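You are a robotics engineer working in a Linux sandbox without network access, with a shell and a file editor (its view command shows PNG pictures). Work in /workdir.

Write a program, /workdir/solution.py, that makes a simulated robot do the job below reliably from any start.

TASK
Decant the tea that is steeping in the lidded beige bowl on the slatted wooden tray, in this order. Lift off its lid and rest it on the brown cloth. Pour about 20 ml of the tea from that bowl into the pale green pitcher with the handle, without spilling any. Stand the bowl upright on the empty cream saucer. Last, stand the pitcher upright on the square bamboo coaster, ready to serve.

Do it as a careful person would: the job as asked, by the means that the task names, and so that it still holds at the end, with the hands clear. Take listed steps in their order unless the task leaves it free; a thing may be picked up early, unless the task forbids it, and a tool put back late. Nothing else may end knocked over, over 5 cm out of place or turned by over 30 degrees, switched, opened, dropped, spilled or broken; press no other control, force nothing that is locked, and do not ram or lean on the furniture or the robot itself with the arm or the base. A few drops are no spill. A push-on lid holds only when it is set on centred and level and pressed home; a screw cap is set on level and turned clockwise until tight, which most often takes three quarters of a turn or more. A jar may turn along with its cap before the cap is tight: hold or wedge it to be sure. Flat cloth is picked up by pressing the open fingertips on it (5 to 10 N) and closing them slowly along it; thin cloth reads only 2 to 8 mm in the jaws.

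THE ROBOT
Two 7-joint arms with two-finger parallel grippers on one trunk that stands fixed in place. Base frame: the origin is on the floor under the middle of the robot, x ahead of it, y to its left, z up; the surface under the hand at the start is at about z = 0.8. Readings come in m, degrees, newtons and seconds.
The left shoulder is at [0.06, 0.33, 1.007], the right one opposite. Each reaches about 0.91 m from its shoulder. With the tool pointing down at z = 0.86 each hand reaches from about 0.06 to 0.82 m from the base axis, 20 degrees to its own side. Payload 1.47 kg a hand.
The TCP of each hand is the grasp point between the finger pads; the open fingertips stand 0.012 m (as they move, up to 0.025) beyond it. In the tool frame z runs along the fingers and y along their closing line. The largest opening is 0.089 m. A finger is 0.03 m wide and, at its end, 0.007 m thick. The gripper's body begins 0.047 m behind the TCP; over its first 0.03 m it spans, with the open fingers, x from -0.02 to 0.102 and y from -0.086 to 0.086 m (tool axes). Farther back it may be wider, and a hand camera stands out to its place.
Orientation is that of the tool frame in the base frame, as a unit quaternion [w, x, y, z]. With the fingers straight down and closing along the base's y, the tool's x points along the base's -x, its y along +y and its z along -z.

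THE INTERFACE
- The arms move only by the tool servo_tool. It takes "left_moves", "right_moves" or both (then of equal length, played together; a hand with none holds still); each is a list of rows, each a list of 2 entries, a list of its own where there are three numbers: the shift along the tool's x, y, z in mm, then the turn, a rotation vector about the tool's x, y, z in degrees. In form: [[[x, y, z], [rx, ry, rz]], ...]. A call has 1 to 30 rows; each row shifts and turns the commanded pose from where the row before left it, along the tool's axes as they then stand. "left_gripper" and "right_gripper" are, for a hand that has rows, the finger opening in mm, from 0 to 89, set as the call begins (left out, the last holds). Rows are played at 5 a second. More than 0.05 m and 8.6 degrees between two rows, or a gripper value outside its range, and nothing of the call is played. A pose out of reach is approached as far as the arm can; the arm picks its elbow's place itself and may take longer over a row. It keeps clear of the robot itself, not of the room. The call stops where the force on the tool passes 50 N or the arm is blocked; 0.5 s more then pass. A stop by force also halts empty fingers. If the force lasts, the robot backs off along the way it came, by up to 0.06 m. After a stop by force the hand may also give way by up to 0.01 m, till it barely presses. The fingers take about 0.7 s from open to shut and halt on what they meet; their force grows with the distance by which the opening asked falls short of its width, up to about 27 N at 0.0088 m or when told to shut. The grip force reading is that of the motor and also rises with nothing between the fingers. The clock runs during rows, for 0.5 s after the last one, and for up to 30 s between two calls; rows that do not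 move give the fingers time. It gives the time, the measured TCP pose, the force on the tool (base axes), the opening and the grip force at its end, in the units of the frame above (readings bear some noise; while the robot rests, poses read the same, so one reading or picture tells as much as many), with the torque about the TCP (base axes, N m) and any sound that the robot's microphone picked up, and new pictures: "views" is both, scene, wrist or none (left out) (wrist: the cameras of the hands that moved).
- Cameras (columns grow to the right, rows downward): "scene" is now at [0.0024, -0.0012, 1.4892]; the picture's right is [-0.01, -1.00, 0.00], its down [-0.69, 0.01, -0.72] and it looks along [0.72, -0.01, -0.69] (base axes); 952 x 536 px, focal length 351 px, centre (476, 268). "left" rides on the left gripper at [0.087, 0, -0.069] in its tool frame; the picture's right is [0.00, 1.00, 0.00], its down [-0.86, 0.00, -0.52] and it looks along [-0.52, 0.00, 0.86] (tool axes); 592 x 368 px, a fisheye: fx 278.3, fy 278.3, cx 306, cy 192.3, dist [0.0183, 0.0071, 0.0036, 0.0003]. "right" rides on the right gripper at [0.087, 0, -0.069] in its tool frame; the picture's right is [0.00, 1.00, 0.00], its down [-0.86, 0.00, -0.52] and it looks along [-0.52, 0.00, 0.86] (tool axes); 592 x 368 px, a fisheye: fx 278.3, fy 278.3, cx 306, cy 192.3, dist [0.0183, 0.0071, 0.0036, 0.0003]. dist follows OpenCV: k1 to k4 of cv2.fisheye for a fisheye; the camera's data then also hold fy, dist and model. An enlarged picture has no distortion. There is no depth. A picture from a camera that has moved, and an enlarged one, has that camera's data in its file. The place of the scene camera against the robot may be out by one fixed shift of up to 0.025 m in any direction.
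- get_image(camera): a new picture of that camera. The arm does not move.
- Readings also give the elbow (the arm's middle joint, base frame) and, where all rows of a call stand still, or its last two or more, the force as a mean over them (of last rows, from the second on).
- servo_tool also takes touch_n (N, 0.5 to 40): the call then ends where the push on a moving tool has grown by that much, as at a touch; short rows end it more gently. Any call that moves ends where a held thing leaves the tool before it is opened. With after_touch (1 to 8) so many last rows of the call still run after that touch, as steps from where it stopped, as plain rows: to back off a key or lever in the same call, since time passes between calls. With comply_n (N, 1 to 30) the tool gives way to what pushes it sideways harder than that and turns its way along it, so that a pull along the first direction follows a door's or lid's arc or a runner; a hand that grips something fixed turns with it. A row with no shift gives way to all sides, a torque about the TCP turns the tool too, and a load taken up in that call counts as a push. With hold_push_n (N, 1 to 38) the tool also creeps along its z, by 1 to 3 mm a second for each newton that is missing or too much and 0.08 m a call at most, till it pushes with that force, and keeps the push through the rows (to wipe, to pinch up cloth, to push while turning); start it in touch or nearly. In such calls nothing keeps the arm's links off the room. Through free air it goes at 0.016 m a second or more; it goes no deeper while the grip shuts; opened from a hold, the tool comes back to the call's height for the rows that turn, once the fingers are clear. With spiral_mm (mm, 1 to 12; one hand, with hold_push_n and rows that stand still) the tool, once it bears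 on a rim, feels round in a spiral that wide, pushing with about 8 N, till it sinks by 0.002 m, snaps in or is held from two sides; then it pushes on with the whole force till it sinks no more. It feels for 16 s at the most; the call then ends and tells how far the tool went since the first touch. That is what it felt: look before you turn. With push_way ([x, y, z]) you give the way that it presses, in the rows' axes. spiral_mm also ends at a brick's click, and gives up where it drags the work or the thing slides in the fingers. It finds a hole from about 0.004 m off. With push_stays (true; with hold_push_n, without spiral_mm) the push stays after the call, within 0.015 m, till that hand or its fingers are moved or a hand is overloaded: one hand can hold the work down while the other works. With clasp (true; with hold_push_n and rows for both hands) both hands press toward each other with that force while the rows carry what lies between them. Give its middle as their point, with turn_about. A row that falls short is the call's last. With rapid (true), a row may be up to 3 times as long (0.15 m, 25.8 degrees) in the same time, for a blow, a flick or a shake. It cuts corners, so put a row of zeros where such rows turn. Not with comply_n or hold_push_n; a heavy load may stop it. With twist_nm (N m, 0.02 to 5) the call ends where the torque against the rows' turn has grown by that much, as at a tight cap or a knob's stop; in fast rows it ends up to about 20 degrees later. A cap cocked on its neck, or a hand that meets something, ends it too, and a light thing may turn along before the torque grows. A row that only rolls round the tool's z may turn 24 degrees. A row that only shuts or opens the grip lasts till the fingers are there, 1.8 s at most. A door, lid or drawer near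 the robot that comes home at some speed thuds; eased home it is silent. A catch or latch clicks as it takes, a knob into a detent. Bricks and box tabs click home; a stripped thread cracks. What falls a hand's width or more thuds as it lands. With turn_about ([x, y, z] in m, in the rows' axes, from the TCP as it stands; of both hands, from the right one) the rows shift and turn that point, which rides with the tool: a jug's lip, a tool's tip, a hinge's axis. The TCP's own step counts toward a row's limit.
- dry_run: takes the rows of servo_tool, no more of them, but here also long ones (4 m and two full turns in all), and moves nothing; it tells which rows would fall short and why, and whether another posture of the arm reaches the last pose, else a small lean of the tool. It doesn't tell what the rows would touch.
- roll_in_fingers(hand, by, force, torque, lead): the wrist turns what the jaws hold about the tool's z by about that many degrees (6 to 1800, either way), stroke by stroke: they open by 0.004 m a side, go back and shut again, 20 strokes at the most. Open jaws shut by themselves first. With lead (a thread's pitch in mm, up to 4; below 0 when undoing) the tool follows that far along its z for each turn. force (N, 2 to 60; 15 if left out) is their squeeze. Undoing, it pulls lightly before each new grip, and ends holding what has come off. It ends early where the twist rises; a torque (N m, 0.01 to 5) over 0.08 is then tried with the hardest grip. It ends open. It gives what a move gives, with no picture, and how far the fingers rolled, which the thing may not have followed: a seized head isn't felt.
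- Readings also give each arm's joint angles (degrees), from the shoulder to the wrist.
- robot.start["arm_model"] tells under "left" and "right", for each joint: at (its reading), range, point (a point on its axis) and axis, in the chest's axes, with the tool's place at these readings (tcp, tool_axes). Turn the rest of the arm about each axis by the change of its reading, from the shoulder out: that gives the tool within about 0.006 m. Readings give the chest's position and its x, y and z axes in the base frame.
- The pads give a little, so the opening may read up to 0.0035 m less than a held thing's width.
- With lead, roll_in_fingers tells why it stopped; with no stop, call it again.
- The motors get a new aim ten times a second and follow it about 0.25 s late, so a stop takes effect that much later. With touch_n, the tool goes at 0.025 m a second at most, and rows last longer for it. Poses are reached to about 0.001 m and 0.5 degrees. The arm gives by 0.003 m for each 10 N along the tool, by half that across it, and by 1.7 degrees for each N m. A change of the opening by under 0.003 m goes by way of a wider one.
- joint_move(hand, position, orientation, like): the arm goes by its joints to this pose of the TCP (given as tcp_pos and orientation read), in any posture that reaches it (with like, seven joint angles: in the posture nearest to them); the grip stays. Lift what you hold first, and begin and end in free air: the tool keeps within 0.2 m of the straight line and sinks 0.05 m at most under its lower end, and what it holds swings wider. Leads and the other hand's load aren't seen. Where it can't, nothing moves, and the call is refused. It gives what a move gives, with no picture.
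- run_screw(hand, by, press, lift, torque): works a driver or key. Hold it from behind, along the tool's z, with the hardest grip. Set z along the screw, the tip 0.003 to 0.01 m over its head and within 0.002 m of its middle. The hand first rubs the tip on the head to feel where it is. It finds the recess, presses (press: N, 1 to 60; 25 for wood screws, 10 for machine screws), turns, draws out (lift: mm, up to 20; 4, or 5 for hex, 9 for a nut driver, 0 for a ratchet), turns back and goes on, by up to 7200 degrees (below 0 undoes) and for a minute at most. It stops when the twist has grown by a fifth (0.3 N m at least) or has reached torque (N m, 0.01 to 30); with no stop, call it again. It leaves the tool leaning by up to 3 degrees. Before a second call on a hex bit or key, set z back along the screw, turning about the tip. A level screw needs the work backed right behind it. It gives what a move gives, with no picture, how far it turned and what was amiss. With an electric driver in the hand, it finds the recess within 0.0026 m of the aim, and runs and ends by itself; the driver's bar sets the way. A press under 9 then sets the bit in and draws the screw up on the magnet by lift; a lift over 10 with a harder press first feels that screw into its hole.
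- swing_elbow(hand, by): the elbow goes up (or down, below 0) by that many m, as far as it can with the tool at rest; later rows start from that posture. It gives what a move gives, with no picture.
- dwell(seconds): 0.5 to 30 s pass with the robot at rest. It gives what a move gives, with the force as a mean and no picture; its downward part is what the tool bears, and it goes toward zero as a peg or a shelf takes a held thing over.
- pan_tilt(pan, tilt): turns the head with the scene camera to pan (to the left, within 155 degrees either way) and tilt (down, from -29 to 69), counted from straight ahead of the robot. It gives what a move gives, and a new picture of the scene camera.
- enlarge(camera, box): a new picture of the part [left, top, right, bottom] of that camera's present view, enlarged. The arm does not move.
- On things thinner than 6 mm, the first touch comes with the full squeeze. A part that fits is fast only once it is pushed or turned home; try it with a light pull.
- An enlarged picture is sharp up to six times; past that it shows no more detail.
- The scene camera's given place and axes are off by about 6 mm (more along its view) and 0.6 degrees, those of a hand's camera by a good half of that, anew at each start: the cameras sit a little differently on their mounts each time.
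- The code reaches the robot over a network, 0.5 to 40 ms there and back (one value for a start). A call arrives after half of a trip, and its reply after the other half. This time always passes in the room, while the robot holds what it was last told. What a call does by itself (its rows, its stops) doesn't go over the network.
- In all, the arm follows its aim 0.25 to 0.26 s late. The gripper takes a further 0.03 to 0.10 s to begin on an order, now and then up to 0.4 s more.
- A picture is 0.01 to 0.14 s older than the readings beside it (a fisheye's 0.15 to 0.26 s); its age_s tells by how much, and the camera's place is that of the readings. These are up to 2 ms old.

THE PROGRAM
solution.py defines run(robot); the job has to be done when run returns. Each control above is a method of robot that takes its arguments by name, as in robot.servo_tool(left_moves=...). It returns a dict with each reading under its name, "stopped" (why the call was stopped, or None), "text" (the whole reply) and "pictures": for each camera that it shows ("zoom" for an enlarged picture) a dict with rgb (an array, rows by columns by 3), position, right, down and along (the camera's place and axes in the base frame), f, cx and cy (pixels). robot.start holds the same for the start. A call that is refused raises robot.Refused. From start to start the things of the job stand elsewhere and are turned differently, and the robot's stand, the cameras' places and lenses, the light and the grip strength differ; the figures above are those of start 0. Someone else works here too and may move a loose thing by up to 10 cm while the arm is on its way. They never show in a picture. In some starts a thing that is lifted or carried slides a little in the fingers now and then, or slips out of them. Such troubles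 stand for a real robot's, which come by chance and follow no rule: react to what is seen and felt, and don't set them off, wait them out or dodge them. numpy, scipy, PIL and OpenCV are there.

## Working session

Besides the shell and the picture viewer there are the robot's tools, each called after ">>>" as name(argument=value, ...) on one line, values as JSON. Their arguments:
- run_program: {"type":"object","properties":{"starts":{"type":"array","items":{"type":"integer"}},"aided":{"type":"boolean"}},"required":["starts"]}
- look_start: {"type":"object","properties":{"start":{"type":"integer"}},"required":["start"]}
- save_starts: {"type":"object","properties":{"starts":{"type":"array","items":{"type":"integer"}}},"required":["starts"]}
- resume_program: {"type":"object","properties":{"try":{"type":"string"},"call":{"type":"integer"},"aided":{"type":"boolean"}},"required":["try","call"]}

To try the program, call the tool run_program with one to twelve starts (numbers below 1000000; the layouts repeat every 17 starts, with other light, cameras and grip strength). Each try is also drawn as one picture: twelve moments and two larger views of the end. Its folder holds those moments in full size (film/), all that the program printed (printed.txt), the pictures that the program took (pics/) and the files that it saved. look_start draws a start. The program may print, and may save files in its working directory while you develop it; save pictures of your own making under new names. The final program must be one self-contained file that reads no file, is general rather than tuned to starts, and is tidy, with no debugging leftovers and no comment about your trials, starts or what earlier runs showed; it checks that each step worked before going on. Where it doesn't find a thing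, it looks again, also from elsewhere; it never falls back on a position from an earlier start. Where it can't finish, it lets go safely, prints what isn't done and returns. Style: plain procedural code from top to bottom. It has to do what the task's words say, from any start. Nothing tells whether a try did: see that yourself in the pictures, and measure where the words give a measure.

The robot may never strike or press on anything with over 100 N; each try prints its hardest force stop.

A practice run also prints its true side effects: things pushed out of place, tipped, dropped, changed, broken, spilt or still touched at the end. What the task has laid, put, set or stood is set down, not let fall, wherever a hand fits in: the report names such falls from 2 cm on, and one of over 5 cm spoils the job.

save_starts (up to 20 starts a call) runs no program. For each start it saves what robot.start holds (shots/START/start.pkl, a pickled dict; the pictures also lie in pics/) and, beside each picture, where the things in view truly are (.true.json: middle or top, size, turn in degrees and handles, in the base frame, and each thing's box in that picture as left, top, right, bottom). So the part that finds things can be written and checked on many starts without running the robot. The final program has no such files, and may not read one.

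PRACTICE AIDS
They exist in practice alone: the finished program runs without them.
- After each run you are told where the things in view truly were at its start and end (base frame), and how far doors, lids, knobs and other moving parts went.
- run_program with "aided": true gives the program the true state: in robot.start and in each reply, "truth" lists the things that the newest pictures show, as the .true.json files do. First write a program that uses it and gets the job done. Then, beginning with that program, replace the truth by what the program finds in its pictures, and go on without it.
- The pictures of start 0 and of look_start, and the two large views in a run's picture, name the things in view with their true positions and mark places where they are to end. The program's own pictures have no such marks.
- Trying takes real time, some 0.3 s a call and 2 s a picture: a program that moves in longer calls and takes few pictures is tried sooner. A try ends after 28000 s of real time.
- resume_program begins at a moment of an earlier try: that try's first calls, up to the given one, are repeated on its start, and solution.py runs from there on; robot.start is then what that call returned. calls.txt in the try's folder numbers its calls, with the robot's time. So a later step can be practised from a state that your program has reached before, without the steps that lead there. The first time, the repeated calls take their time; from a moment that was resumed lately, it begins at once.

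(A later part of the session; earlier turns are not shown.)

```bash
cd /workdir && ls && ls dev runs && cat dev/aided1.py
```

```text
dev
pics
runs
shots
solution.py
start0
dev:
aided1.py
cal0.npy
geo.py
kin.py
lib0.py
m.png
mont.py
sheet0.png
sheet12.png
sheet6.png
t1.py
t2.py
table.py
vol.py

runs:
002_start0
003_start0
004_start0
005_start0
006_start0
007_start0
008_start0
009_start5
import numpy as np, cv2, pickle
from scipy.spatial.transform import Rotation as Rot, Slerp
UP=np.array([0,0,1.])
SH={'left':np.array([.06,.33]),'right':np.array([.06,-.33])}
def tool(yaw,pitch):
    a,p=np.radians(yaw),np.radians(pitch)
    z=np.array([np.cos(a)*np.cos(p),np.sin(a)*np.cos(p),-np.sin(p)])
    x=np.array([np.cos(a)*np.sin(p),np.sin(a)*np.sin(p),np.cos(p)])
    return np.column_stack([x,np.cross(z,x),z])
def way(y): return tool(y,0)[:,2]
def bearing(h,p): d=np.array(p[:2])-SH[h]; return np.degrees(np.arctan2(d[1],d[0]))
def dist(h,p): return np.linalg.norm(np.array(p[:2])-SH[h])
S={'T':{},'n':0,'held':None}; CMD={}
NAMES=['gaiwan lid','tea cloth','gaiwan bowl','tea pitcher','gaiwan saucer','bamboo coaster']
def pose(h):
    q=S['r'][h+'_orientation']; return np.array(S['r'][h+'_tcp_pos']),Rot.from_quat([q[1],q[2],q[3],q[0]]).as_matrix()
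def note(r):
    if 'clock' in r: S['r']=r
    for t in r.get('truth',[]):
        n=t['name']
        if n not in NAMES: continue
        o=S['T'].get(n); S['T'][n]=t
        if S['held'] and S['held'][1]==n:
            p,R=pose(S['held'][0]); print('      held',n,np.round(R.T@(t['centre']-p)*1000),t['tilt'],t['yaw'])
        elif o and np.linalg.norm(np.subtract(o['centre'],t['centre']))>0.0025: print('   !!! MOVED',n,o['centre'],t['centre'],o.get('yaw'),t.get('yaw'),t.get('tilt'))
    return r
def T(n): return np.array(S['T'][n]['centre'])
def play(robot,h,poses,grip=None,tag='',**kw):
    rows=[]; p0,R0=CMD[h]
    for p,R in poses:
        rows.append([(R0.T@(p-p0)*1000).tolist(),np.degrees(Rot.from_matrix(R0.T@R).as_rotvec()).tolist()]); p0,R0=p,R
    CMD[h]=(p0,R0)
    for i in range(0,len(rows),30):
        a={h+'_moves':rows[i:i+30]}
        if grip is not None: a[h+'_gripper']=grip
        r=robot.servo_tool(**a,**kw); S['r']=r
        p1,R1=pose(h)
        print('%.1f'%r['clock'],tag,h[0],np.round(p0,3),'err',np.round((p1-p0)*1000,1),round(np.degrees(Rot.from_matrix(R1.T@R0).magnitude()),1),np.round(r[h+'_joint angles']).astype(int).tolist(),r.get(h+'_mean force',r[h+'_force']),r[h+'_width'],r[h+'_gripper_force'],[ (k,r[k]) for k in r if 'sound' in k or 'hear' in k] or '')
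        note(r)
        if r['stopped']: print('   STOP',r['stopped'][:110]); CMD[h]=pose(h); break
    return r
def move(robot,h,p,R,speed=0.15,spin=35,rest=0,ease=True,**kw):
    p0,R0=CMD[h]; p=np.array(p,float); rv=Rot.from_matrix(R0.T@R).as_rotvec()
    n=int(np.ceil(5*max(np.linalg.norm(p-p0)/speed,np.degrees(np.linalg.norm(rv))/spin,0.2)))
    w=np.r_[.33,.67,np.ones(n-1),.67,.33] if ease and n>2 else np.ones(n)
    s=np.r_[np.cumsum(w)/w.sum(),np.ones(rest)]
    return play(robot,h,[(p0+k*(p-p0),R0@Rot.from_rotvec(k*rv).as_matrix()) for k in s],**kw)
def proj(pic,P):
    d=np.array(P)-pic['position']; x,y,z=d@pic['right'],d@pic['down'],d@pic['along']
    if pic.get('model')=='fisheye':
        r=np.hypot(x,y); t=np.arctan2(r,z); k=pic['dist']; td=t*(1+k[0]*t**2+k[1]*t**4+k[2]*t**6+k[3]*t**8)
        return pic['cx']+pic['f']*td*x/r,pic['cy']+pic['fy']*td*y/r
    return pic['cx']+pic['f']*x/z,pic['cy']+pic['f']*y/z
def snap(robot,cam,name,box=None):
    if box is None: z=note(robot.get_image(camera=cam))['pictures'][cam]
    else: z=note(robot.enlarge(camera=cam,box=box))['pictures']['zoom']
    z=dict(z,cam=cam,read={k:v for k,v in S['r'].items() if k not in('pictures','text','truth')},truth=dict(S['T']))
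    S['n']+=1; pickle.dump(z,open('%02d_%s.pkl'%(S['n'],name),'wb')); return z
def zoom(robot,cam,pic,P,half,name):
    u,v=proj(pic,P); w=half*pic['f']/np.linalg.norm(np.array(P)-pic['position']); H,W=pic['rgb'].shape[:2]
    return snap(robot,cam,name,[int(max(0,u-w)),int(max(0,v-w)),int(min(W,u+w)),int(min(H,v+w))])
def park_pose(h): return np.array([0.47,0.36 if h=='left' else -0.40,1.22]),tool(0,45)
def look(robot,h,P,yaw,pitch,d,name,lead=0.0,**kw):
    R=tool(yaw,pitch); cam=R@[0.087,0,-0.069]; al=R@[-0.52,0,0.856]
    move(robot,h,P-d*al-cam-lead*way(yaw),R,rest=1,tag=name,**kw); return snap(robot,h,name)
def paxis():
    t=S['T']['tea pitcher']; return np.r_[(np.array(t['centre'])-0.013*way(t['yaw']))[:2],0.874],t['yaw']
def run(robot):
    note(robot.start)
    for h in ('right','left'):
        p,R=park_pose(h); x,y,z,w=Rot.from_matrix(R).as_quat()
        r=note(robot.joint_move(hand=h,position=p.tolist(),orientation=[w,x,y,z],like=[0,-30,0,110,0,20,0])); CMD[h]=(p,R)
        print(r['clock'],h,r[h+'_joint angles'],np.round((pose(h)[0]-p)*1000,1),r['stopped'])
    r=note(robot.pan_tilt(pan=0,tilt=52))
    snap(robot,'scene','scene')
    for h in ('right','left'):
        snap(robot,h,'park_'+h); snap(robot,h,'fingers_'+h,[106,100,506,368])
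    # lid
    h=min(SH,key=lambda h:max(dist(h,T('gaiwan bowl')),dist(h,T('tea cloth'))))
    for i in range(3):
        K=T('gaiwan lid')+[0,0,0.012]; yaw=bearing(h,K); R=tool(yaw,55)
        move(robot,h,K+[0,0,0.075]-0.01*way(yaw),R,rest=1,tag='overlid'); snap(robot,h,'overlid')
        if np.linalg.norm(T('gaiwan lid')+[0,0,0.012]-K)>0.003: continue
        G=K+[0,0,0.021]+0.002*way(yaw)
        move(robot,h,G,R,speed=0.05,grip=42,rest=1,tag='atlid',touch_n=4); snap(robot,h,'atlid')
        if np.linalg.norm(T('gaiwan lid')+[0,0,0.012]-K)<0.003: break
        move(robot,h,K+[0,0,0.075],R,grip=89)
    S['held']=(h,'gaiwan lid')
    move(robot,h,G,R,grip=0,rest=3,tag='shut')
    r=move(robot,h,G+[0,0,0.04],R,speed=0.05,rest=1,tag='lift'); snap(robot,h,'lidheld')
    if r['stopped']: return
    C=T('tea cloth'); yaw=bearing(h,C); R=tool(yaw,55); C=C-way(yaw)*np.clip(dist(h,C)-0.78,0,0.03)
    r=move(robot,h,np.r_[C[:2],0.98]-0.02*way(yaw),R,rest=1,tag='overcloth'); snap(robot,h,'overcloth')
    if r['stopped']: snap(robot,'scene','lost'); return
    C=T('tea cloth'); C=C-way(yaw)*np.clip(dist(h,C)-0.78,0,0.03)
    r=move(robot,h,np.r_[C[:2],0.862],R,speed=0.1,rest=1,tag='atcloth'); snap(robot,h,'atcloth')
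    if r['stopped']: snap(robot,'scene','lost'); return
    move(robot,h,np.r_[C[:2],0.835],R,speed=0.012,ease=False,touch_n=2,tag='down')
    S['held']=None
    move(robot,h,*CMD[h],grip=45,rest=2,tag='open')
    move(robot,h,CMD[h][0]+[0,0,0.12]-0.02*way(yaw),R,rest=1,tag='up'); snap(robot,h,'liddone')
    move(robot,h,*park_pose(h),grip=89,speed=0.2,tag='park') if h=='left' else move(robot,h,[0.55,-0.05,1.05],tool(40,55),grip=89,speed=0.2)
    # bowl
    h='right'
    for i in range(3):
        B=np.r_[T('gaiwan bowl')[:2],0.9055]
        look(robot,h,B,55,50,0.23,'overbowl')
        yaw=84; R=tool(yaw,22); G=np.r_[T('gaiwan bowl')[:2],0.884]-0.0145*way(yaw)
        move(robot,h,G-0.09*R[:,2]+[0,0,0.05],R,tag='above')
        move(robot,h,G-0.06*R[:,2],R,rest=1,tag='before'); snap(robot,h,'beforebowl')
        if np.linalg.norm(T('gaiwan bowl')[:2]-B[:2])>0.003: move(robot,h,G-0.09*R[:,2]+[0,0,0.08],R); continue
        r=move(robot,h,G,R,speed=0.025,ease=False,rest=2,touch_n=3,tag='atbowl'); pic=snap(robot,h,'atbowl'); snap(robot,h,'atbowlz',[156,100,456,368])
        if np.linalg.norm(T('gaiwan bowl')[:2]-B[:2])<0.003 and not r['stopped']: break
        move(robot,h,G-0.09*R[:,2],R); move(robot,h,G-0.09*R[:,2]+[0,0,0.08],R)
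    S['held']=(h,'gaiwan bowl')
    move(robot,h,G,R,grip=74,rest=2,tag='shut')
    move(robot,h,G,R,grip=66,rest=2,tag='shut')
    r=move(robot,h,G+[0,0,0.075],R,speed=0.05,rest=1,tag='lift'); snap(robot,h,'bowlheld')
    if r['stopped']: snap(robot,'scene','lost'); return
    t0=S['T']['gaiwan bowl']['tilt']; p,Rm=pose(h)
    Rb=Rot.from_rotvec(Rm[:,1]*-np.radians(t0)).as_matrix(); axis=Rm.T@Rb@UP
    rim=Rm.T@(T('gaiwan bowl')-p)+0.0275*axis; fwd=np.cross(axis,[0,1,0]); lip=rim+0.046*fwd
    print('axis',axis,'rim',rim,'lip',lip)
    def at(P,yaw,tilt,pt): R=tool(yaw,22-t0+tilt); return P-R@pt,R
    for i in range(3):
        P,_=paxis(); yaw=bearing(h,P)+60
        r=move(robot,h,*at(P-0.075*way(yaw)+[0,0,0.12],yaw,0,lip),speed=0.12,rest=1,tag='nearpit'); snap(robot,h,'nearpit')
        if r['stopped']: snap(robot,'scene','lost'); return
        if np.linalg.norm(paxis()[0]-P)<0.003: break
    L=P-0.008*way(yaw)
    r=move(robot,h,*at(L+[0,0,0.045],yaw,32,lip),speed=0.08,spin=20,rest=2,tag='ready'); snap(robot,h,'ready'); pic=snap(robot,'scene','ready_s'); zoom(robot,'scene',pic,P,0.12,'ready_z')
    if r['stopped']: return
    if np.linalg.norm(paxis()[0]-P)>0.003:
        P,_=paxis(); L=P-0.008*way(yaw); move(robot,h,*at(L+[0,0,0.045],yaw,32,lip),speed=0.08,rest=2)
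    hgt=lambda t: np.interp(t,[32,45,53],[0.045,0.028,0.022])
    seq=lambda ts:[at(L+[0,0,hgt(t)],yaw,t,lip) for t in ts]
    play(robot,h,seq(np.r_[np.linspace(32,40,5),np.linspace(41,48,8)]),tag='pour'); zoom(robot,'scene',pic,P,0.12,'pour_z')
    play(robot,h,seq(np.r_[np.linspace(48.5,52.5,6),[52.5]*12]),tag='pour'); snap(robot,h,'pour')
    play(robot,h,seq(np.r_[np.linspace(52,32,8),[32]*4]),tag='back')
    r=move(robot,h,*at(P-0.075*way(yaw)+[0,0,0.12],yaw,0,lip),speed=0.08,spin=20,rest=3,tag='poured'); snap(robot,h,'poured'); snap(robot,h,'pouredz',[156,100,456,368])
    foot=rim-0.0555*axis
    for i in range(3):
        D=np.r_[T('gaiwan saucer')[:2],0.854]; yaw=bearing(h,D)+50
        r=move(robot,h,*at(D-0.11*way(yaw)+[0,0,0.075],yaw,0,foot),speed=0.12,rest=1,tag='nearsaucer'); snap(robot,h,'nearsaucer')
        if r['stopped']: snap(robot,'scene','lost'); return
        if np.linalg.norm(T('gaiwan saucer')[:2]-D[:2])<0.003: break
    move(robot,h,*at(D+[0,0,0.06],yaw,0,foot),speed=0.1,tag='oversaucer')
    move(robot,h,*at(D+[0,0,0.015],yaw,0,foot),speed=0.06,rest=1,tag='atsaucer'); snap(robot,h,'atsaucer'); pic=snap(robot,'scene','atsaucer_s')
    move(robot,h,*at(D-[0,0,0.008],yaw,0,foot),speed=0.01,ease=False,touch_n=2,tag='down')
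    S['held']=None
    p,R=CMD[h]
    move(robot,h,p,R,grip=89,rest=3,tag='open')
    move(robot,h,p-0.07*R[:,2],R,speed=0.05,rest=1,tag='back'); snap(robot,h,'bowldone')
    print(S['T']['gaiwan bowl'],S['T']['gaiwan saucer'])
    move(robot,h,p-0.09*R[:,2]+[0,0,0.1],R,tag='up')
    # pitcher
    for i in range(3):
        P,hy=paxis(); b=bearing(h,P); yaw=b+((hy-b+60)%180-60)
        R=tool(yaw,90)
        move(robot,h,P+[0,0,0.12]+0.02*way(yaw),tool(yaw,80),rest=1,tag='overpit'); pic=snap(robot,h,'overpit'); zoom(robot,h,pic,P-[0,0,0.04],0.07,'overpitz')
        if np.linalg.norm(paxis()[0]-P)>0.003: continue
        move(robot,h,P+[0,0,0.03],R,speed=0.1,rest=1,tag='beforepit'); snap(robot,h,'beforepit')
        if np.linalg.norm(paxis()[0]-P)>0.003: continue
        G=P-[0,0,0.014]
        move(robot,h,G,R,speed=0.025,ease=False,touch_n=3,rest=1,tag='atpit'); snap(robot,h,'atpit')
        if np.linalg.norm(paxis()[0]-P)<0.003: break
        move(robot,h,P+[0,0,0.1],R)
    S['held']=(h,'tea pitcher')
    move(robot,h,G,R,grip=60,rest=3,tag='shut')
    r=move(robot,h,G+[0,0,0.04],R,speed=0.05,rest=1,tag='lift'); snap(robot,h,'pitheld')
    if r['stopped']: snap(robot,'scene','lost'); return
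    for i in range(3):
        C=T('bamboo coaster'); y2=bearing(h,C)+np.clip(yaw-b,0,90); R=tool(y2,90)
        r=move(robot,h,np.r_[C[:2],0.90],R,speed=0.12,rest=1,tag='overcoaster'); snap(robot,h,'overcoaster')
        if r['stopped']: snap(robot,'scene','lost'); return
        if np.linalg.norm(T('bamboo coaster')-C)<0.003: break
    snap(robot,'scene','overcoaster_s')
    move(robot,h,np.r_[C[:2],0.878],R,speed=0.05,tag='atcoaster')
    move(robot,h,np.r_[C[:2],0.855],R,speed=0.01,ease=False,touch_n=2,tag='down')
    S['held']=None
    p,R=CMD[h]
    move(robot,h,p,R,grip=89,rest=3,tag='open')
    move(robot,h,p+[0,0,0.1],R,speed=0.08,rest=1,tag='up'); snap(robot,h,'pitdone')
    move(robot,h,*park_pose(h),tag='park'); snap(robot,'scene','end')
    for n in NAMES: print(S['T'][n])
```

```bash
cd /workdir && ls runs/009_start5 runs/009_start5/pics runs/009_start5/film && cat dev/geo.py dev/kin.py dev/mont.py dev/vol.py
```

```text
runs/009_start5:
01_scene.pkl
02_park_right.pkl
03_fingers_right.pkl
04_park_left.pkl
05_fingers_left.pkl
06_overlid.pkl
07_atlid.pkl
08_lidheld.pkl
09_overcloth.pkl
10_atcloth.pkl
11_liddone.pkl
12_overbowl.pkl
13_beforebowl.pkl
14_atbowl.pkl
15_atbowlz.pkl
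16_bowlheld.pkl
17_nearpit.pkl
18_ready.pkl
19_ready_s.pkl
20_ready_z.pkl
21_pour_z.pkl
22_pour.pkl
23_poured.pkl
24_pouredz.pkl
25_nearsaucer.pkl
26_atsaucer.pkl
27_atsaucer_s.pkl
28_bowldone.pkl
29_overpit.pkl
30_overpitz.pkl
31_beforepit.pkl
32_atpit.pkl
33_pitheld.pkl
34_overcoaster.pkl
35_overcoaster_s.pkl
36_pitdone.pkl
37_end.pkl
calls.txt
film
film.png
pics
printed.txt
solution.py

runs/009_start5/film:
00_0s.png
01_8s.png
02_24s.png
03_35s.png
04_46s.png
05_59s.png
06_73s.png
07_82s.png
08_95s.png
09_107s.png
10_118s.png
11_118s.png

runs/009_start5/pics:
000_left.json
000_left.png
000_right.json
000_right.png
000_scene.json
000_scene.png
004_scene.json
004_scene.png
005_scene.json
005_scene.png
006_right.json
006_right.png
007_zoom.json
007_zoom.png
008_left.json
008_left.png
009_zoom.json
009_zoom.png
011_right.json
011_right.png
014_right.json
014_right.png
017_right.json
017_right.png
020_right.json
020_right.png
022_right.json
022_right.png
027_right.json
027_right.png
031_right.json
031_right.png
035_right.json
035_right.png
038_right.json
038_right.png
039_zoom.json
039_zoom.png
044_right.json
044_right.png
046_right.json
046_right.png
049_right.json
049_right.png
050_scene.json
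050_scene.png
051_zoom.json
051_zoom.png
053_zoom.json
053_zoom.png
056_right.json
056_right.png
060_right.json
060_right.png
061_zoom.json
061_zoom.png
063_right.json
063_right.png
067_right.json
067_right.png
068_scene.json
068_scene.png
073_right.json
073_right.png
077_right.json
077_right.png
078_zoom.json
078_zoom.png
080_right.json
080_right.png
082_right.json
082_right.png
086_right.json
086_right.png
089_right.json
089_right.png
090_scene.json
090_scene.png
096_right.json
096_right.png
099_scene.json
099_scene.png
import numpy as np, cv2, pickle
from scipy.optimize import least_squares
from scipy.ndimage import map_coordinates, gaussian_filter
def load(p): return pickle.load(open(p,'rb'))
def project(pic,P):
    d=np.asarray(P,float)-pic['position']; x,y,z=d@pic['right'],d@pic['down'],d@pic['along']
    if pic.get('model')=='fisheye':
        r=np.hypot(x,y)+1e-12; t=np.arctan2(r,z); k=pic['dist']; td=t*(1+k[0]*t**2+k[1]*t**4+k[2]*t**6+k[3]*t**8)
        return np.stack([pic['cx']+pic['f']*td*x/r,pic['cy']+pic['fy']*td*y/r],-1)
    return np.stack([pic['cx']+pic['f']*x/z,pic['cy']+pic['f']*y/z],-1)
def ray(pic,uv):
    uv=np.asarray(uv,float)
    d=((uv[...,0]-pic['cx'])/pic['f'])[...,None]*pic['right']+((uv[...,1]-pic['cy'])/pic['f'])[...,None]*pic['down']+pic['along']
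    return d/np.linalg.norm(d,axis=-1,keepdims=True)
def onz(pic,uv,z):
    d=ray(pic,uv); return pic['position']+d*((z-pic['position'][2])/d[...,2])[...,None]
def circ(c,r,a): return np.stack([c[0]+r*np.cos(a),c[1]+r*np.sin(a),c[2]+0*a],-1)
def edges(pic,c,r,w=8,n=120,a=None):
    a=np.linspace(0,2*np.pi,n,endpoint=False) if a is None else a
    p=project(pic,circ(c,r,a)); t=project(pic,circ(c,r,a+.01))-p; t/=np.linalg.norm(t,axis=1,keepdims=True); nn=np.stack([t[:,1],-t[:,0]],1)
    s=np.arange(-w,w+.01,.25); q=p[:,None]+s[None,:,None]*nn[:,None]
    im=gaussian_filter(pic['rgb'].astype(float),(1,1,0))
    v=np.stack([map_coordinates(im[...,k],[q[...,1]-.5,q[...,0]-.5],order=1,mode='nearest') for k in range(3)],-1)
    g=np.linalg.norm(v[:,4:]-v[:,:-4],axis=-1); i=g.argmax(1)
    return q[np.arange(len(a)),i+2],g.max(1)
def draw(pic,circles,scale=1):
    im=cv2.resize(pic['rgb'],None,fx=scale,fy=scale,interpolation=cv2.INTER_CUBIC).copy()
    for c,r in circles:
        for p in project(pic,circ(c,r,np.linspace(0,2*np.pi,90))): cv2.circle(im,(int(p[0]*scale),int(p[1]*scale)),1,(0,255,255),-1)
    return im
import numpy as np,pickle,json
from scipy.spatial.transform import Rotation as Rot
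from scipy.optimize import least_squares
M=pickle.load(open('shots/0/start.pkl','rb'))['arm_model']; CH=np.array([0,0,1.0068])
def tool(yaw,pitch):
    a,p=np.radians(yaw),np.radians(pitch)
    z=np.array([np.cos(a)*np.cos(p),np.sin(a)*np.cos(p),-np.sin(p)])
    x=np.array([np.cos(a)*np.sin(p),np.sin(a)*np.sin(p),np.cos(p)])
    return np.column_stack([x,np.cross(z,x),z])
def fk(h,q):
    m=M[h]; R=np.eye(3); t=np.zeros(3); pts=[]
    for i in range(7):
        a=np.array(m['axis'][i]); a/=np.linalg.norm(a); p=np.array(m['point'][i])
        pts.append(R@p+t+CH)
        Ri=Rot.from_rotvec(a*np.radians(q[i]-m['at'][i])).as_matrix()
        t=t+R@(p-Ri@p); R=R@Ri
    return R@np.array(m['tcp'])+t+CH,R@np.array(m['tool_axes']).T,pts
def ik(h,p,R,q0,j3=-10):
    rg=np.array(M[h]['range'])
    def res(q):
        a,b,_=fk(h,q); return np.r_[(a-p)*1000,Rot.from_matrix(b@R.T).as_rotvec()*200,(q[2]-j3)*0.01,(q-q0)*0.001]
    s=least_squares(res,np.clip(q0,rg[:,0]+.1,rg[:,1]-.1),bounds=(rg[:,0],rg[:,1])); return s.x,np.linalg.norm(s.fun[:6])
def layout(s):
    T={}
    for c in ['scene','left','right']:
        for t in json.load(open(f'shots/{s}/pics/000_{c}.true.json'))['things']: T[t['name']]=t
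    return T
SH={'left':np.array([.06,.33]),'right':np.array([.06,-.33])}
def bearing(h,p): d=np.array(p[:2])-SH[h]; return np.degrees(np.arctan2(d[1],d[0])),np.linalg.norm(d)
if __name__=='__main__':
    np.set_printoptions(precision=0,suppress=True,linewidth=200)
    q0=np.array([5,38,-18,86,78,90,-125.])
    print(fk('right',[3.7, 45.7, -16.1, 85.9, 80.0, 88.4, -131.9])[0])
    for P in [(0.258,0.004),(0.267,-0.052),(0.356,0.202),(0.458,-0.267),(0.423,-0.274),(0.3,-0.3),(0.3,-0.2),(0.3,0.3),(0.444,-0.098)]:
        b,d=bearing('right',P); print(P,round(b),round(d,2))
        for off in (30,50,70,90):
            hd=b+off; u=tool(hd,0)[:,2]
            qa,ea=ik('right',np.r_[P,0.96]-0.10*u,tool(hd,20),q0); qb,eb=ik('right',np.r_[P,0.925]-0.055*u,tool(hd,70),qa)
            print('   ',off,qa,round(ea,1),qb,round(eb,1),np.round(fk('right',qa)[2][4]*1000))
    for P in [(0.806,-0.203),(0.78,-0.053),(0.756,-0.153),(0.724,-0.227)]:
        for hd in (50,60,70,88):
            qa,ea=ik('right',np.r_[P,0.886]-0.014*tool(hd,0)[:,2],tool(hd,20),q0); print(P,hd,qa,round(ea,1),np.round(fk('right',qa)[2][4]*1000))
    for P in [(0.235,-0.218),(0.273,-0.329),(0.421,-0.574),(0.356,0.202)]:
        qa,ea=ik('right',np.r_[P,0.87],tool(90,90),np.array([20,0,0,100,0,90,-60.])); print(P,qa,round(ea,1))
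import sys
from PIL import Image
out,cols,w=sys.argv[1],int(sys.argv[2]),int(sys.argv[3])
ims=[Image.open(p).convert('RGB') for p in sys.argv[4:]]
ims=[m.resize((w,int(m.height*w/m.width)),Image.LANCZOS) for m in ims]
h=max(m.height for m in ims)
W=Image.new('RGB',(w*cols,h*((len(ims)+cols-1)//cols)))
for i,m in enumerate(ims): W.paste(m,(i%cols*w,i//cols*h))
W.save(out)
import numpy as np
outer=np.array([(46,55.3),(43.5,53),(41.3,50.5),(39.5,47.5),(38,44),(36.8,40),(35.6,35),(34.5,30),(33.2,25),(31.3,20),(28.3,15),(24,10),(18,6)])
for name,inner in [('a',[(0,6),(12,6.5),(17,8),(22,11),(26,15),(29,20),(30.1,23.3),(32.1,30),(33.2,35),(34.4,40),(35.6,44),(37,48),(39,51.5),(41.5,54.5),(44.5,56.3)]),
                   ('b',[(0,4),(12,4.5),(17,6.5),(22,10),(26,14.5),(29,20),(30.1,23.3),(32.1,30),(33.2,35),(34.4,40),(35.6,44),(37,48),(39,51.5),(41.5,54.5),(44.5,56.3)])]:
    inner=np.array(inner)
    h=np.arange(inner[0,1],56.3,0.05); r=np.interp(h,inner[:,1],inner[:,0])
    print(name,'V0',[round(np.sum(np.pi*r[h<H]**2)*.05/1000,1) for H in (22,23.3,24)])
    for lip in (0,0.5,1,2,3):
      out=[]
      for th in (35,39,42,45,49,52,54,57,60,65):
        t=np.radians(th)
        low=-r*np.sin(t)+h*np.cos(t)
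        i=np.argmin(low[h<45]) 
        # sill: highest point of the lower wall between the pool and the lip
        k=h>30; lvl=low[k].max()+lip
        x0=np.clip((h*np.cos(t)-lvl)/np.sin(t)/np.maximum(r,1e-6),-1,1)
        A=r**2*(np.arccos(x0)-x0*np.sqrt(1-x0**2))
        out.append((th,round(A.sum()*.05/1000,1)))
      print(lip,' '.join('%d:%.1f'%o for o in out))
```

```bash
cd /workdir && P=runs/009_start5/pics && python3 dev/mont.py dev/m.png 3 592 $P/011_right.png $P/014_right.png $P/017_right.png $P/020_right.png $P/022_right.png $P/027_right.png $P/031_right.png $P/035_right.png $P/038_right.png $P/044_right.png $P/046_right.png $P/049_right.png && python3 dev/mont.py dev/m2.png 3 592 $P/056_right.png $P/060_right.png $P/063_right.png $P/067_right.png $P/073_right.png $P/077_right.png $P/080_right.png $P/082_right.png $P/086_right.png $P/089_right.png $P/096_right.png $P/006_right.png && cat runs/009_start5/printed.txt | cut -c1-200
```

```text
3.4 right [1.8, -41.5, -10.3, 130.2, -0.6, 46.5, -8.6] [0.3 0.2 0.5] None
6.8 left [0.3, -42.5, -4.1, 131.7, -0.1, 45.7, -4.0] [-0.3  0.3 -0.1] None
12.0 overlid r [ 0.664 -0.179  0.996] err [ 0.5  0.4 -0.3] 0.1 [11, 8, 3, 117, -1, 20, 1] [0.4, -0.4, 0.0] 0.0889 0.0 
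15.2 atlid r [ 0.676 -0.177  0.942] err [ 0.4 -0.5  0.5] 0.2 [11, 15, 3, 118, -2, 12, 2] [-0.3, 0.4, 1.0] 0.0423 0.0 
17.0 shut r [ 0.676 -0.177  0.942] err [0.4 0.  0.6] 0.3 [11, 15, 3, 118, -2, 12, 2] [0.13, 0.44, 0.05] 0.0207 23.3 
      held gaiwan lid [-21.   0.  26.] 0 -90.0
19.3 lift r [ 0.676 -0.177  0.982] err [-0.2  0.3 -0.6] 0.2 [11, 12, 3, 116, -1, 18, 1] [0.2, 0.4, -0.6] 0.0207 22.6 
      held gaiwan lid [-21.   0.  26.] 0 -90.0
      held gaiwan lid [-21.   0.  26.] 0 -90.0
23.9 overcloth r [0.543 0.257 0.98 ] err [ 0.7  2.2 -0.9] 0.3 [40, 37, 14, 79, -15, 31, 9] [0.8, -0.5, -0.2] 0.0207 22.5 
      held gaiwan lid [-21.  -0.  26.] 0 -53.0
      held gaiwan lid [-21.  -0.  26.] 0 -53.0
26.4 atcloth r [0.555 0.273 0.862] err [0.8 0.4 1. ] 0.3 [43, 49, 10, 77, -18, 20, 11] [-0.1, 0.4, -1.4] 0.0207 23.1 
      held gaiwan lid [-20.  -0.  26.] 0 -54.0
      held gaiwan lid [-20.  -0.  26.] 0 -54.0
28.6 down r [0.555 0.273 0.835] err [ 0.8  0.8 14.1] 0.3 [43, 51, 10, 77, -18, 18, 12] [1.1, 0.1, 0.5] 0.0207 23.3 
      held gaiwan lid [-20.  -0.  26.] 0 -54.0
   STOP stopped in row 8 (right hand): the force on the tool changed by as much as was asked; the commanded pose now l
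30.2 open r [0.556 0.273 0.849] err [0.  0.  0.1] 0.0 [43, 51, 10, 77, -18, 18, 12] [0.09, 0.07, 0.17] 0.0453 0.1 
32.5 up r [0.543 0.258 0.969] err [-0.  -0.5  1.6] 0.4 [40, 37, 14, 80, -14, 30, 8] [0.1, 0.9, -0.4] 0.0453 0.1 
35.2  r [ 0.55 -0.05  1.05] err [ 1.4 -1.1 -0.8] 0.4 [12, -5, 15, 123, 18, 29, -25] [0.8, 0.5, 0.0] 0.0888 0.1 
38.0 overbowl r [ 0.641 -0.224  1.024] err [1.9 0.1 1.9] 0.2 [2, 6, 0, 110, 45, 47, -81] [-1.2, 0.2, 0.4] 0.0888 0.1 
40.3 above r [ 0.664 -0.274  0.968] err [ 1.2 -0.9  0.5] 0.2 [-17, 35, 1, 87, 66, 86, -123] [-0.2, -0.4, 0.2] 0.0888 0.1 
42.2 before r [ 0.667 -0.247  0.906] err [0.7 0.1 0.9] 0.3 [-15, 40, 2, 90, 67, 81, -128] [0.6, -1.6, -0.9] 0.0888 0.0 
45.6 atbowl r [ 0.672 -0.191  0.884] err [ 0.5 -0.1  0.4] 0.3 [-11, 41, 5, 91, 70, 74, -129] [0.26, 0.27, -0.08] 0.0888 0.0 
47.5 shut r [ 0.672 -0.191  0.884] err [0.4 0.6 0.3] 0.3 [-11, 41, 5, 91, 70, 74, -129] [0.08, -0.35, 0.05] 0.0764 8.7 
      held gaiwan bowl [ 1.  0. 18.] 3 -89.0
48.8 shut r [ 0.672 -0.191  0.884] err [0.4 0.6 0.2] 0.3 [-11, 41, 5, 91, 70, 74, -129] [-0.04, -0.24, 0.01] 0.0764 21.6 
      held gaiwan bowl [ 2.  0. 18.] 3 -89.0
51.8 lift r [ 0.672 -0.191  0.959] err [1.4 0.1 1.7] 0.3 [-11, 34, 5, 91, 68, 77, -122] [-0.4, -0.1, -2.4] 0.0764 20.4 
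      held gaiwan bowl [ 2.  0. 17.] 3 -89.0
      held gaiwan bowl [ 2.  0. 17.] 3 -89.0
axis [ 0.94553984 -0.00211172 -0.32549954] rim [0.02779829 0.00042625 0.00804082] lip [0.04277127 0.00042625 0.05153565]
55.9 nearpit r [ 0.42  -0.396  0.97 ] err [2.3 0.4 0.1] 0.5 [-34, 0, -12, 136, 59, 92, -141] [0.2, 0.0, -0.9] 0.0764 21.7 
      held gaiwan bowl [ 1.  0. 17.] 1 -105.0
      held gaiwan bowl [ 1.  0. 17.] 1 -105.0
59.3 ready r [ 0.444 -0.336  0.932] err [ 2.1 -1.1  0.4] 0.2 [-24, -14, 4, 143, 47, 60, -117] [0.07, -0.24, -1.49] 0.0764 21.8 
      held gaiwan bowl [ 1. -0. 17.] 33 -104.0
      held gaiwan bowl [ 1. -0. 17.] 33 -104.0
      held gaiwan bowl [ 1. -0. 17.] 33 -104.0
      held gaiwan bowl [ 1. -0. 17.] 33 -104.0
62.5 pour r [ 0.446 -0.33   0.93 ] err [ 2.  -0.2  1.2] 0.2 [-24, -16, 12, 142, 32, 55, -100] [0.7, 0.5, -1.8] 0.0764 21.6 
      held gaiwan bowl [ 1.  0. 18.] 48 -102.0
      held gaiwan bowl [ 1.  0. 18.] 48 -102.0
66.7 pour r [ 0.447 -0.328  0.932] err [ 1.8 -0.7  0.6] 0.3 [-24, -16, 14, 141, 28, 54, -95] [0.0, 0.05, -1.23] 0.0764 21.2 
      held gaiwan bowl [ 2.  1. 18.] 53 -101.0
      held gaiwan bowl [ 2.  1. 18.] 53 -101.0
69.6 back r [ 0.444 -0.336  0.932] err [ 1.8 -1.3  1.2] 0.3 [-23, -14, 3, 143, 47, 61, -117] [0.0, 0.2, -1.13] 0.0764 20.9 
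      held gaiwan bowl [ 2.  0. 17.] 32 -104.0
73.0 poured r [ 0.42  -0.396  0.97 ] err [ 1.8 -1.2  1.2] 0.2 [-32, 0, -14, 136, 59, 92, -141] [-0.32, -0.23, -1.04] 0.0764 21.2 
      held gaiwan bowl [ 1.  1. 18.] 1 -105.0
      held gaiwan bowl [ 1.  1. 18.] 1 -105.0
      held gaiwan bowl [ 1.  1. 18.] 1 -105.0
77.1 nearsaucer r [ 0.701 -0.267  0.961] err [1.1 0.5 0.9] 0.3 [-13, 29, 1, 100, 82, 68, -125] [0.4, 0.6, -1.0] 0.0764 20.6 
      held gaiwan bowl [ 2.  0. 17.] 0 -109.0
      held gaiwan bowl [ 2.  0. 17.] 0 -109.0
79.5 oversaucer r [ 0.748 -0.168  0.946] err [1.5 1.5 0.2] 0.3 [-5, 37, 6, 90, 86, 57, -122] [0.3, 0.8, -1.2] 0.0764 21.3 
      held gaiwan bowl [ 2.  1. 18.] 1 -109.0
81.6 atsaucer r [ 0.748 -0.168  0.901] err [ 0.8  0.4 -0.1] 0.3 [-6, 41, 6, 90, 88, 57, -127] [-0.5, -0.6, -0.7] 0.0764 20.5 
      held gaiwan bowl [ 2.  1. 18.] 1 -109.0
      held gaiwan bowl [ 2.  1. 18.] 1 -109.0
      held gaiwan bowl [ 2.  1. 18.] 1 -109.0
84.2 down r [ 0.748 -0.168  0.878] err [0.1 1.1 7.9] 0.4 [-6, 43, 6, 90, 88, 56, -129] [0.5, -0.4, -1.7] 0.0746 22.0 
      held gaiwan bowl [ 4.  0. 17.] 0 -110.0
   STOP stopped in row 10 (right hand): the force on the tool changed by as much as was asked; the commanded pose now 
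85.8 open r [ 0.748 -0.167  0.886] err [ 0.   0.  -0.1] 0.1 [-6, 43, 6, 90, 88, 56, -129] [-0.26, 0.13, -0.42] 0.0885 0.0 
88.7 back r [ 0.72  -0.227  0.908] err [ 1.8 -0.8  1.8] 0.1 [-11, 36, 4, 96, 85, 62, -129] [0.4, -0.6, -0.2] 0.0885 0.1 
{'name': 'gaiwan bowl', 'centre': [0.756, -0.152, 0.882], 'size': [0.092, 0.092, 0.057], 'yaw': -110.0, 'tilt': 0, 'foot_top_z': [0.854, 0.911]} {'name': 'gaiwan saucer', 'centre': [0.756, -0.153, 0.8
90.6 up r [ 0.712 -0.244  1.015] err [ 1.5 -1.5  0.9] 0.2 [-13, 26, 3, 97, 80, 66, -118] [0.2, 0.6, 0.6] 0.0885 0.1 
94.5 overpit r [ 0.491 -0.269  0.994] err [-1.   0.3  0.5] 0.5 [-12, -16, 19, 131, 4, 54, 8] [-0.9, 0.5, -0.6] 0.0885 0.0 
96.9 beforepit r [ 0.471 -0.268  0.904] err [-0.2 -1.2  0.9] 0.3 [-11, -6, 20, 134, 2, 52, 10] [0.5, 0.3, -0.4] 0.0885 0.0 
99.5 atpit r [ 0.471 -0.268  0.86 ] err [ 1.9 -1.   0. ] 0.3 [-11, -1, 20, 137, 0, 44, 12] [0.7, 0.7, -0.4] 0.0885 0.2 
101.0 shut r [ 0.471 -0.268  0.86 ] err [ 1.8 -0.8  1.3] 0.4 [-11, -1, 20, 137, 0, 44, 12] [0.36, 0.52, 1.39] 0.0752 22.9 
      held tea pitcher [-15.   0.  24.] 0 177.0
103.4 lift r [ 0.471 -0.268  0.9  ] err [ 0.2 -1.   0.2] 0.3 [-11, -6, 19, 134, 2, 51, 10] [-1.2, -0.5, -1.1] 0.0752 22.8 
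      held tea pitcher [-15.  -0.  24.] 0 177.0
      held tea pitcher [-15.  -0.  24.] 0 177.0
106.5 overcoaster r [ 0.273 -0.329  0.9  ] err [ 0.7 -0.7  0.9] 0.5 [-8, -54, 8, 169, 7, 65, -6] [0.1, 0.2, -1.6] 0.0752 22.8 
      held tea pitcher [-15.   0.  24.] 0 180.0
      held tea pitcher [-15.   0.  24.] 0 180.0
      held tea pitcher [-15.   0.  24.] 0 180.0
108.3 atcoaster r [ 0.273 -0.329  0.878] err [ 0.3 -0.3  0.3] 0.3 [-8, -53, 9, 172, 8, 60, -7] [-0.1, 1.2, -1.6] 0.0752 22.8 
      held tea pitcher [-15.   0.  23.] 0 -180.0
110.7 down r [ 0.273 -0.329  0.855] err [ 1.   0.  10.4] 0.3 [-8, -50, 10, 173, 8, 57, -6] [0.0, 0.2, -0.1] 0.0752 23.0 
      held tea pitcher [-15.  -0.  24.] 0 -180.0
   STOP stopped in row 9 (right hand): the force on the tool changed by as much as was asked; the commanded pose now l
112.2 open r [ 0.274 -0.329  0.865] err [0.  0.1 0. ] 0.2 [-8, -51, 10, 173, 8, 57, -6] [-0.18, 0.0, -0.4] 0.089 0.1 
115.0 up r [ 0.274 -0.329  0.965] err [-0.9 -1.2 -0.7] 0.2 [-9, -57, 7, 159, 6, 77, -6] [0.6, 0.7, -0.1] 0.089 0.1 
118.3 park r [ 0.47 -0.4   1.22] err [-0.5 -3.  -1. ] 0.1 [-8, -41, -4, 130, 8, 46, -15] [-0.1, -0.6, -0.8] 0.089 0.0 
{'name': 'gaiwan lid', 'centre': [0.555, 0.272, 0.816], 'size': [0.074, 0.074, 0.023], 'yaw': -53.0, 'tilt': 0, 'foot_top_z': [0.805, 0.828], 'handles': [[0.555, 0.272, 0.824]]}
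{'name': 'tea cloth', 'centre': [0.563, 0.282, 0.803], 'corners': [[0.642, 0.364, 0.803], [0.485, 0.371, 0.804], [0.479, 0.204, 0.803], [0.637, 0.196, 0.803]], 'top_z': 0.806}
{'name': 'gaiwan bowl', 'centre': [0.756, -0.152, 0.882], 'size': [0.092, 0.092, 0.057], 'yaw': -110.0, 'tilt': 0, 'foot_top_z': [0.854, 0.911]}
{'name': 'tea pitcher', 'centre': [0.259, -0.329, 0.841], 'size': [0.109, 0.08, 0.074], 'yaw': -180.0, 'tilt': 0, 'foot_top_z': [0.804, 0.878]}
{'name': 'gaiwan saucer', 'centre': [0.756, -0.153, 0.857], 'size': [0.103, 0.103, 0.014], 'yaw': -90.0, 'tilt': 0, 'foot_top_z': [0.85, 0.864]}
{'name': 'bamboo coaster', 'centre': [0.273, -0.329, 0.804], 'size': [0.085, 0.085, 0.008], 'yaw': -156.0, 'tilt': 0, 'foot_top_z': [0.8, 0.808]}
```

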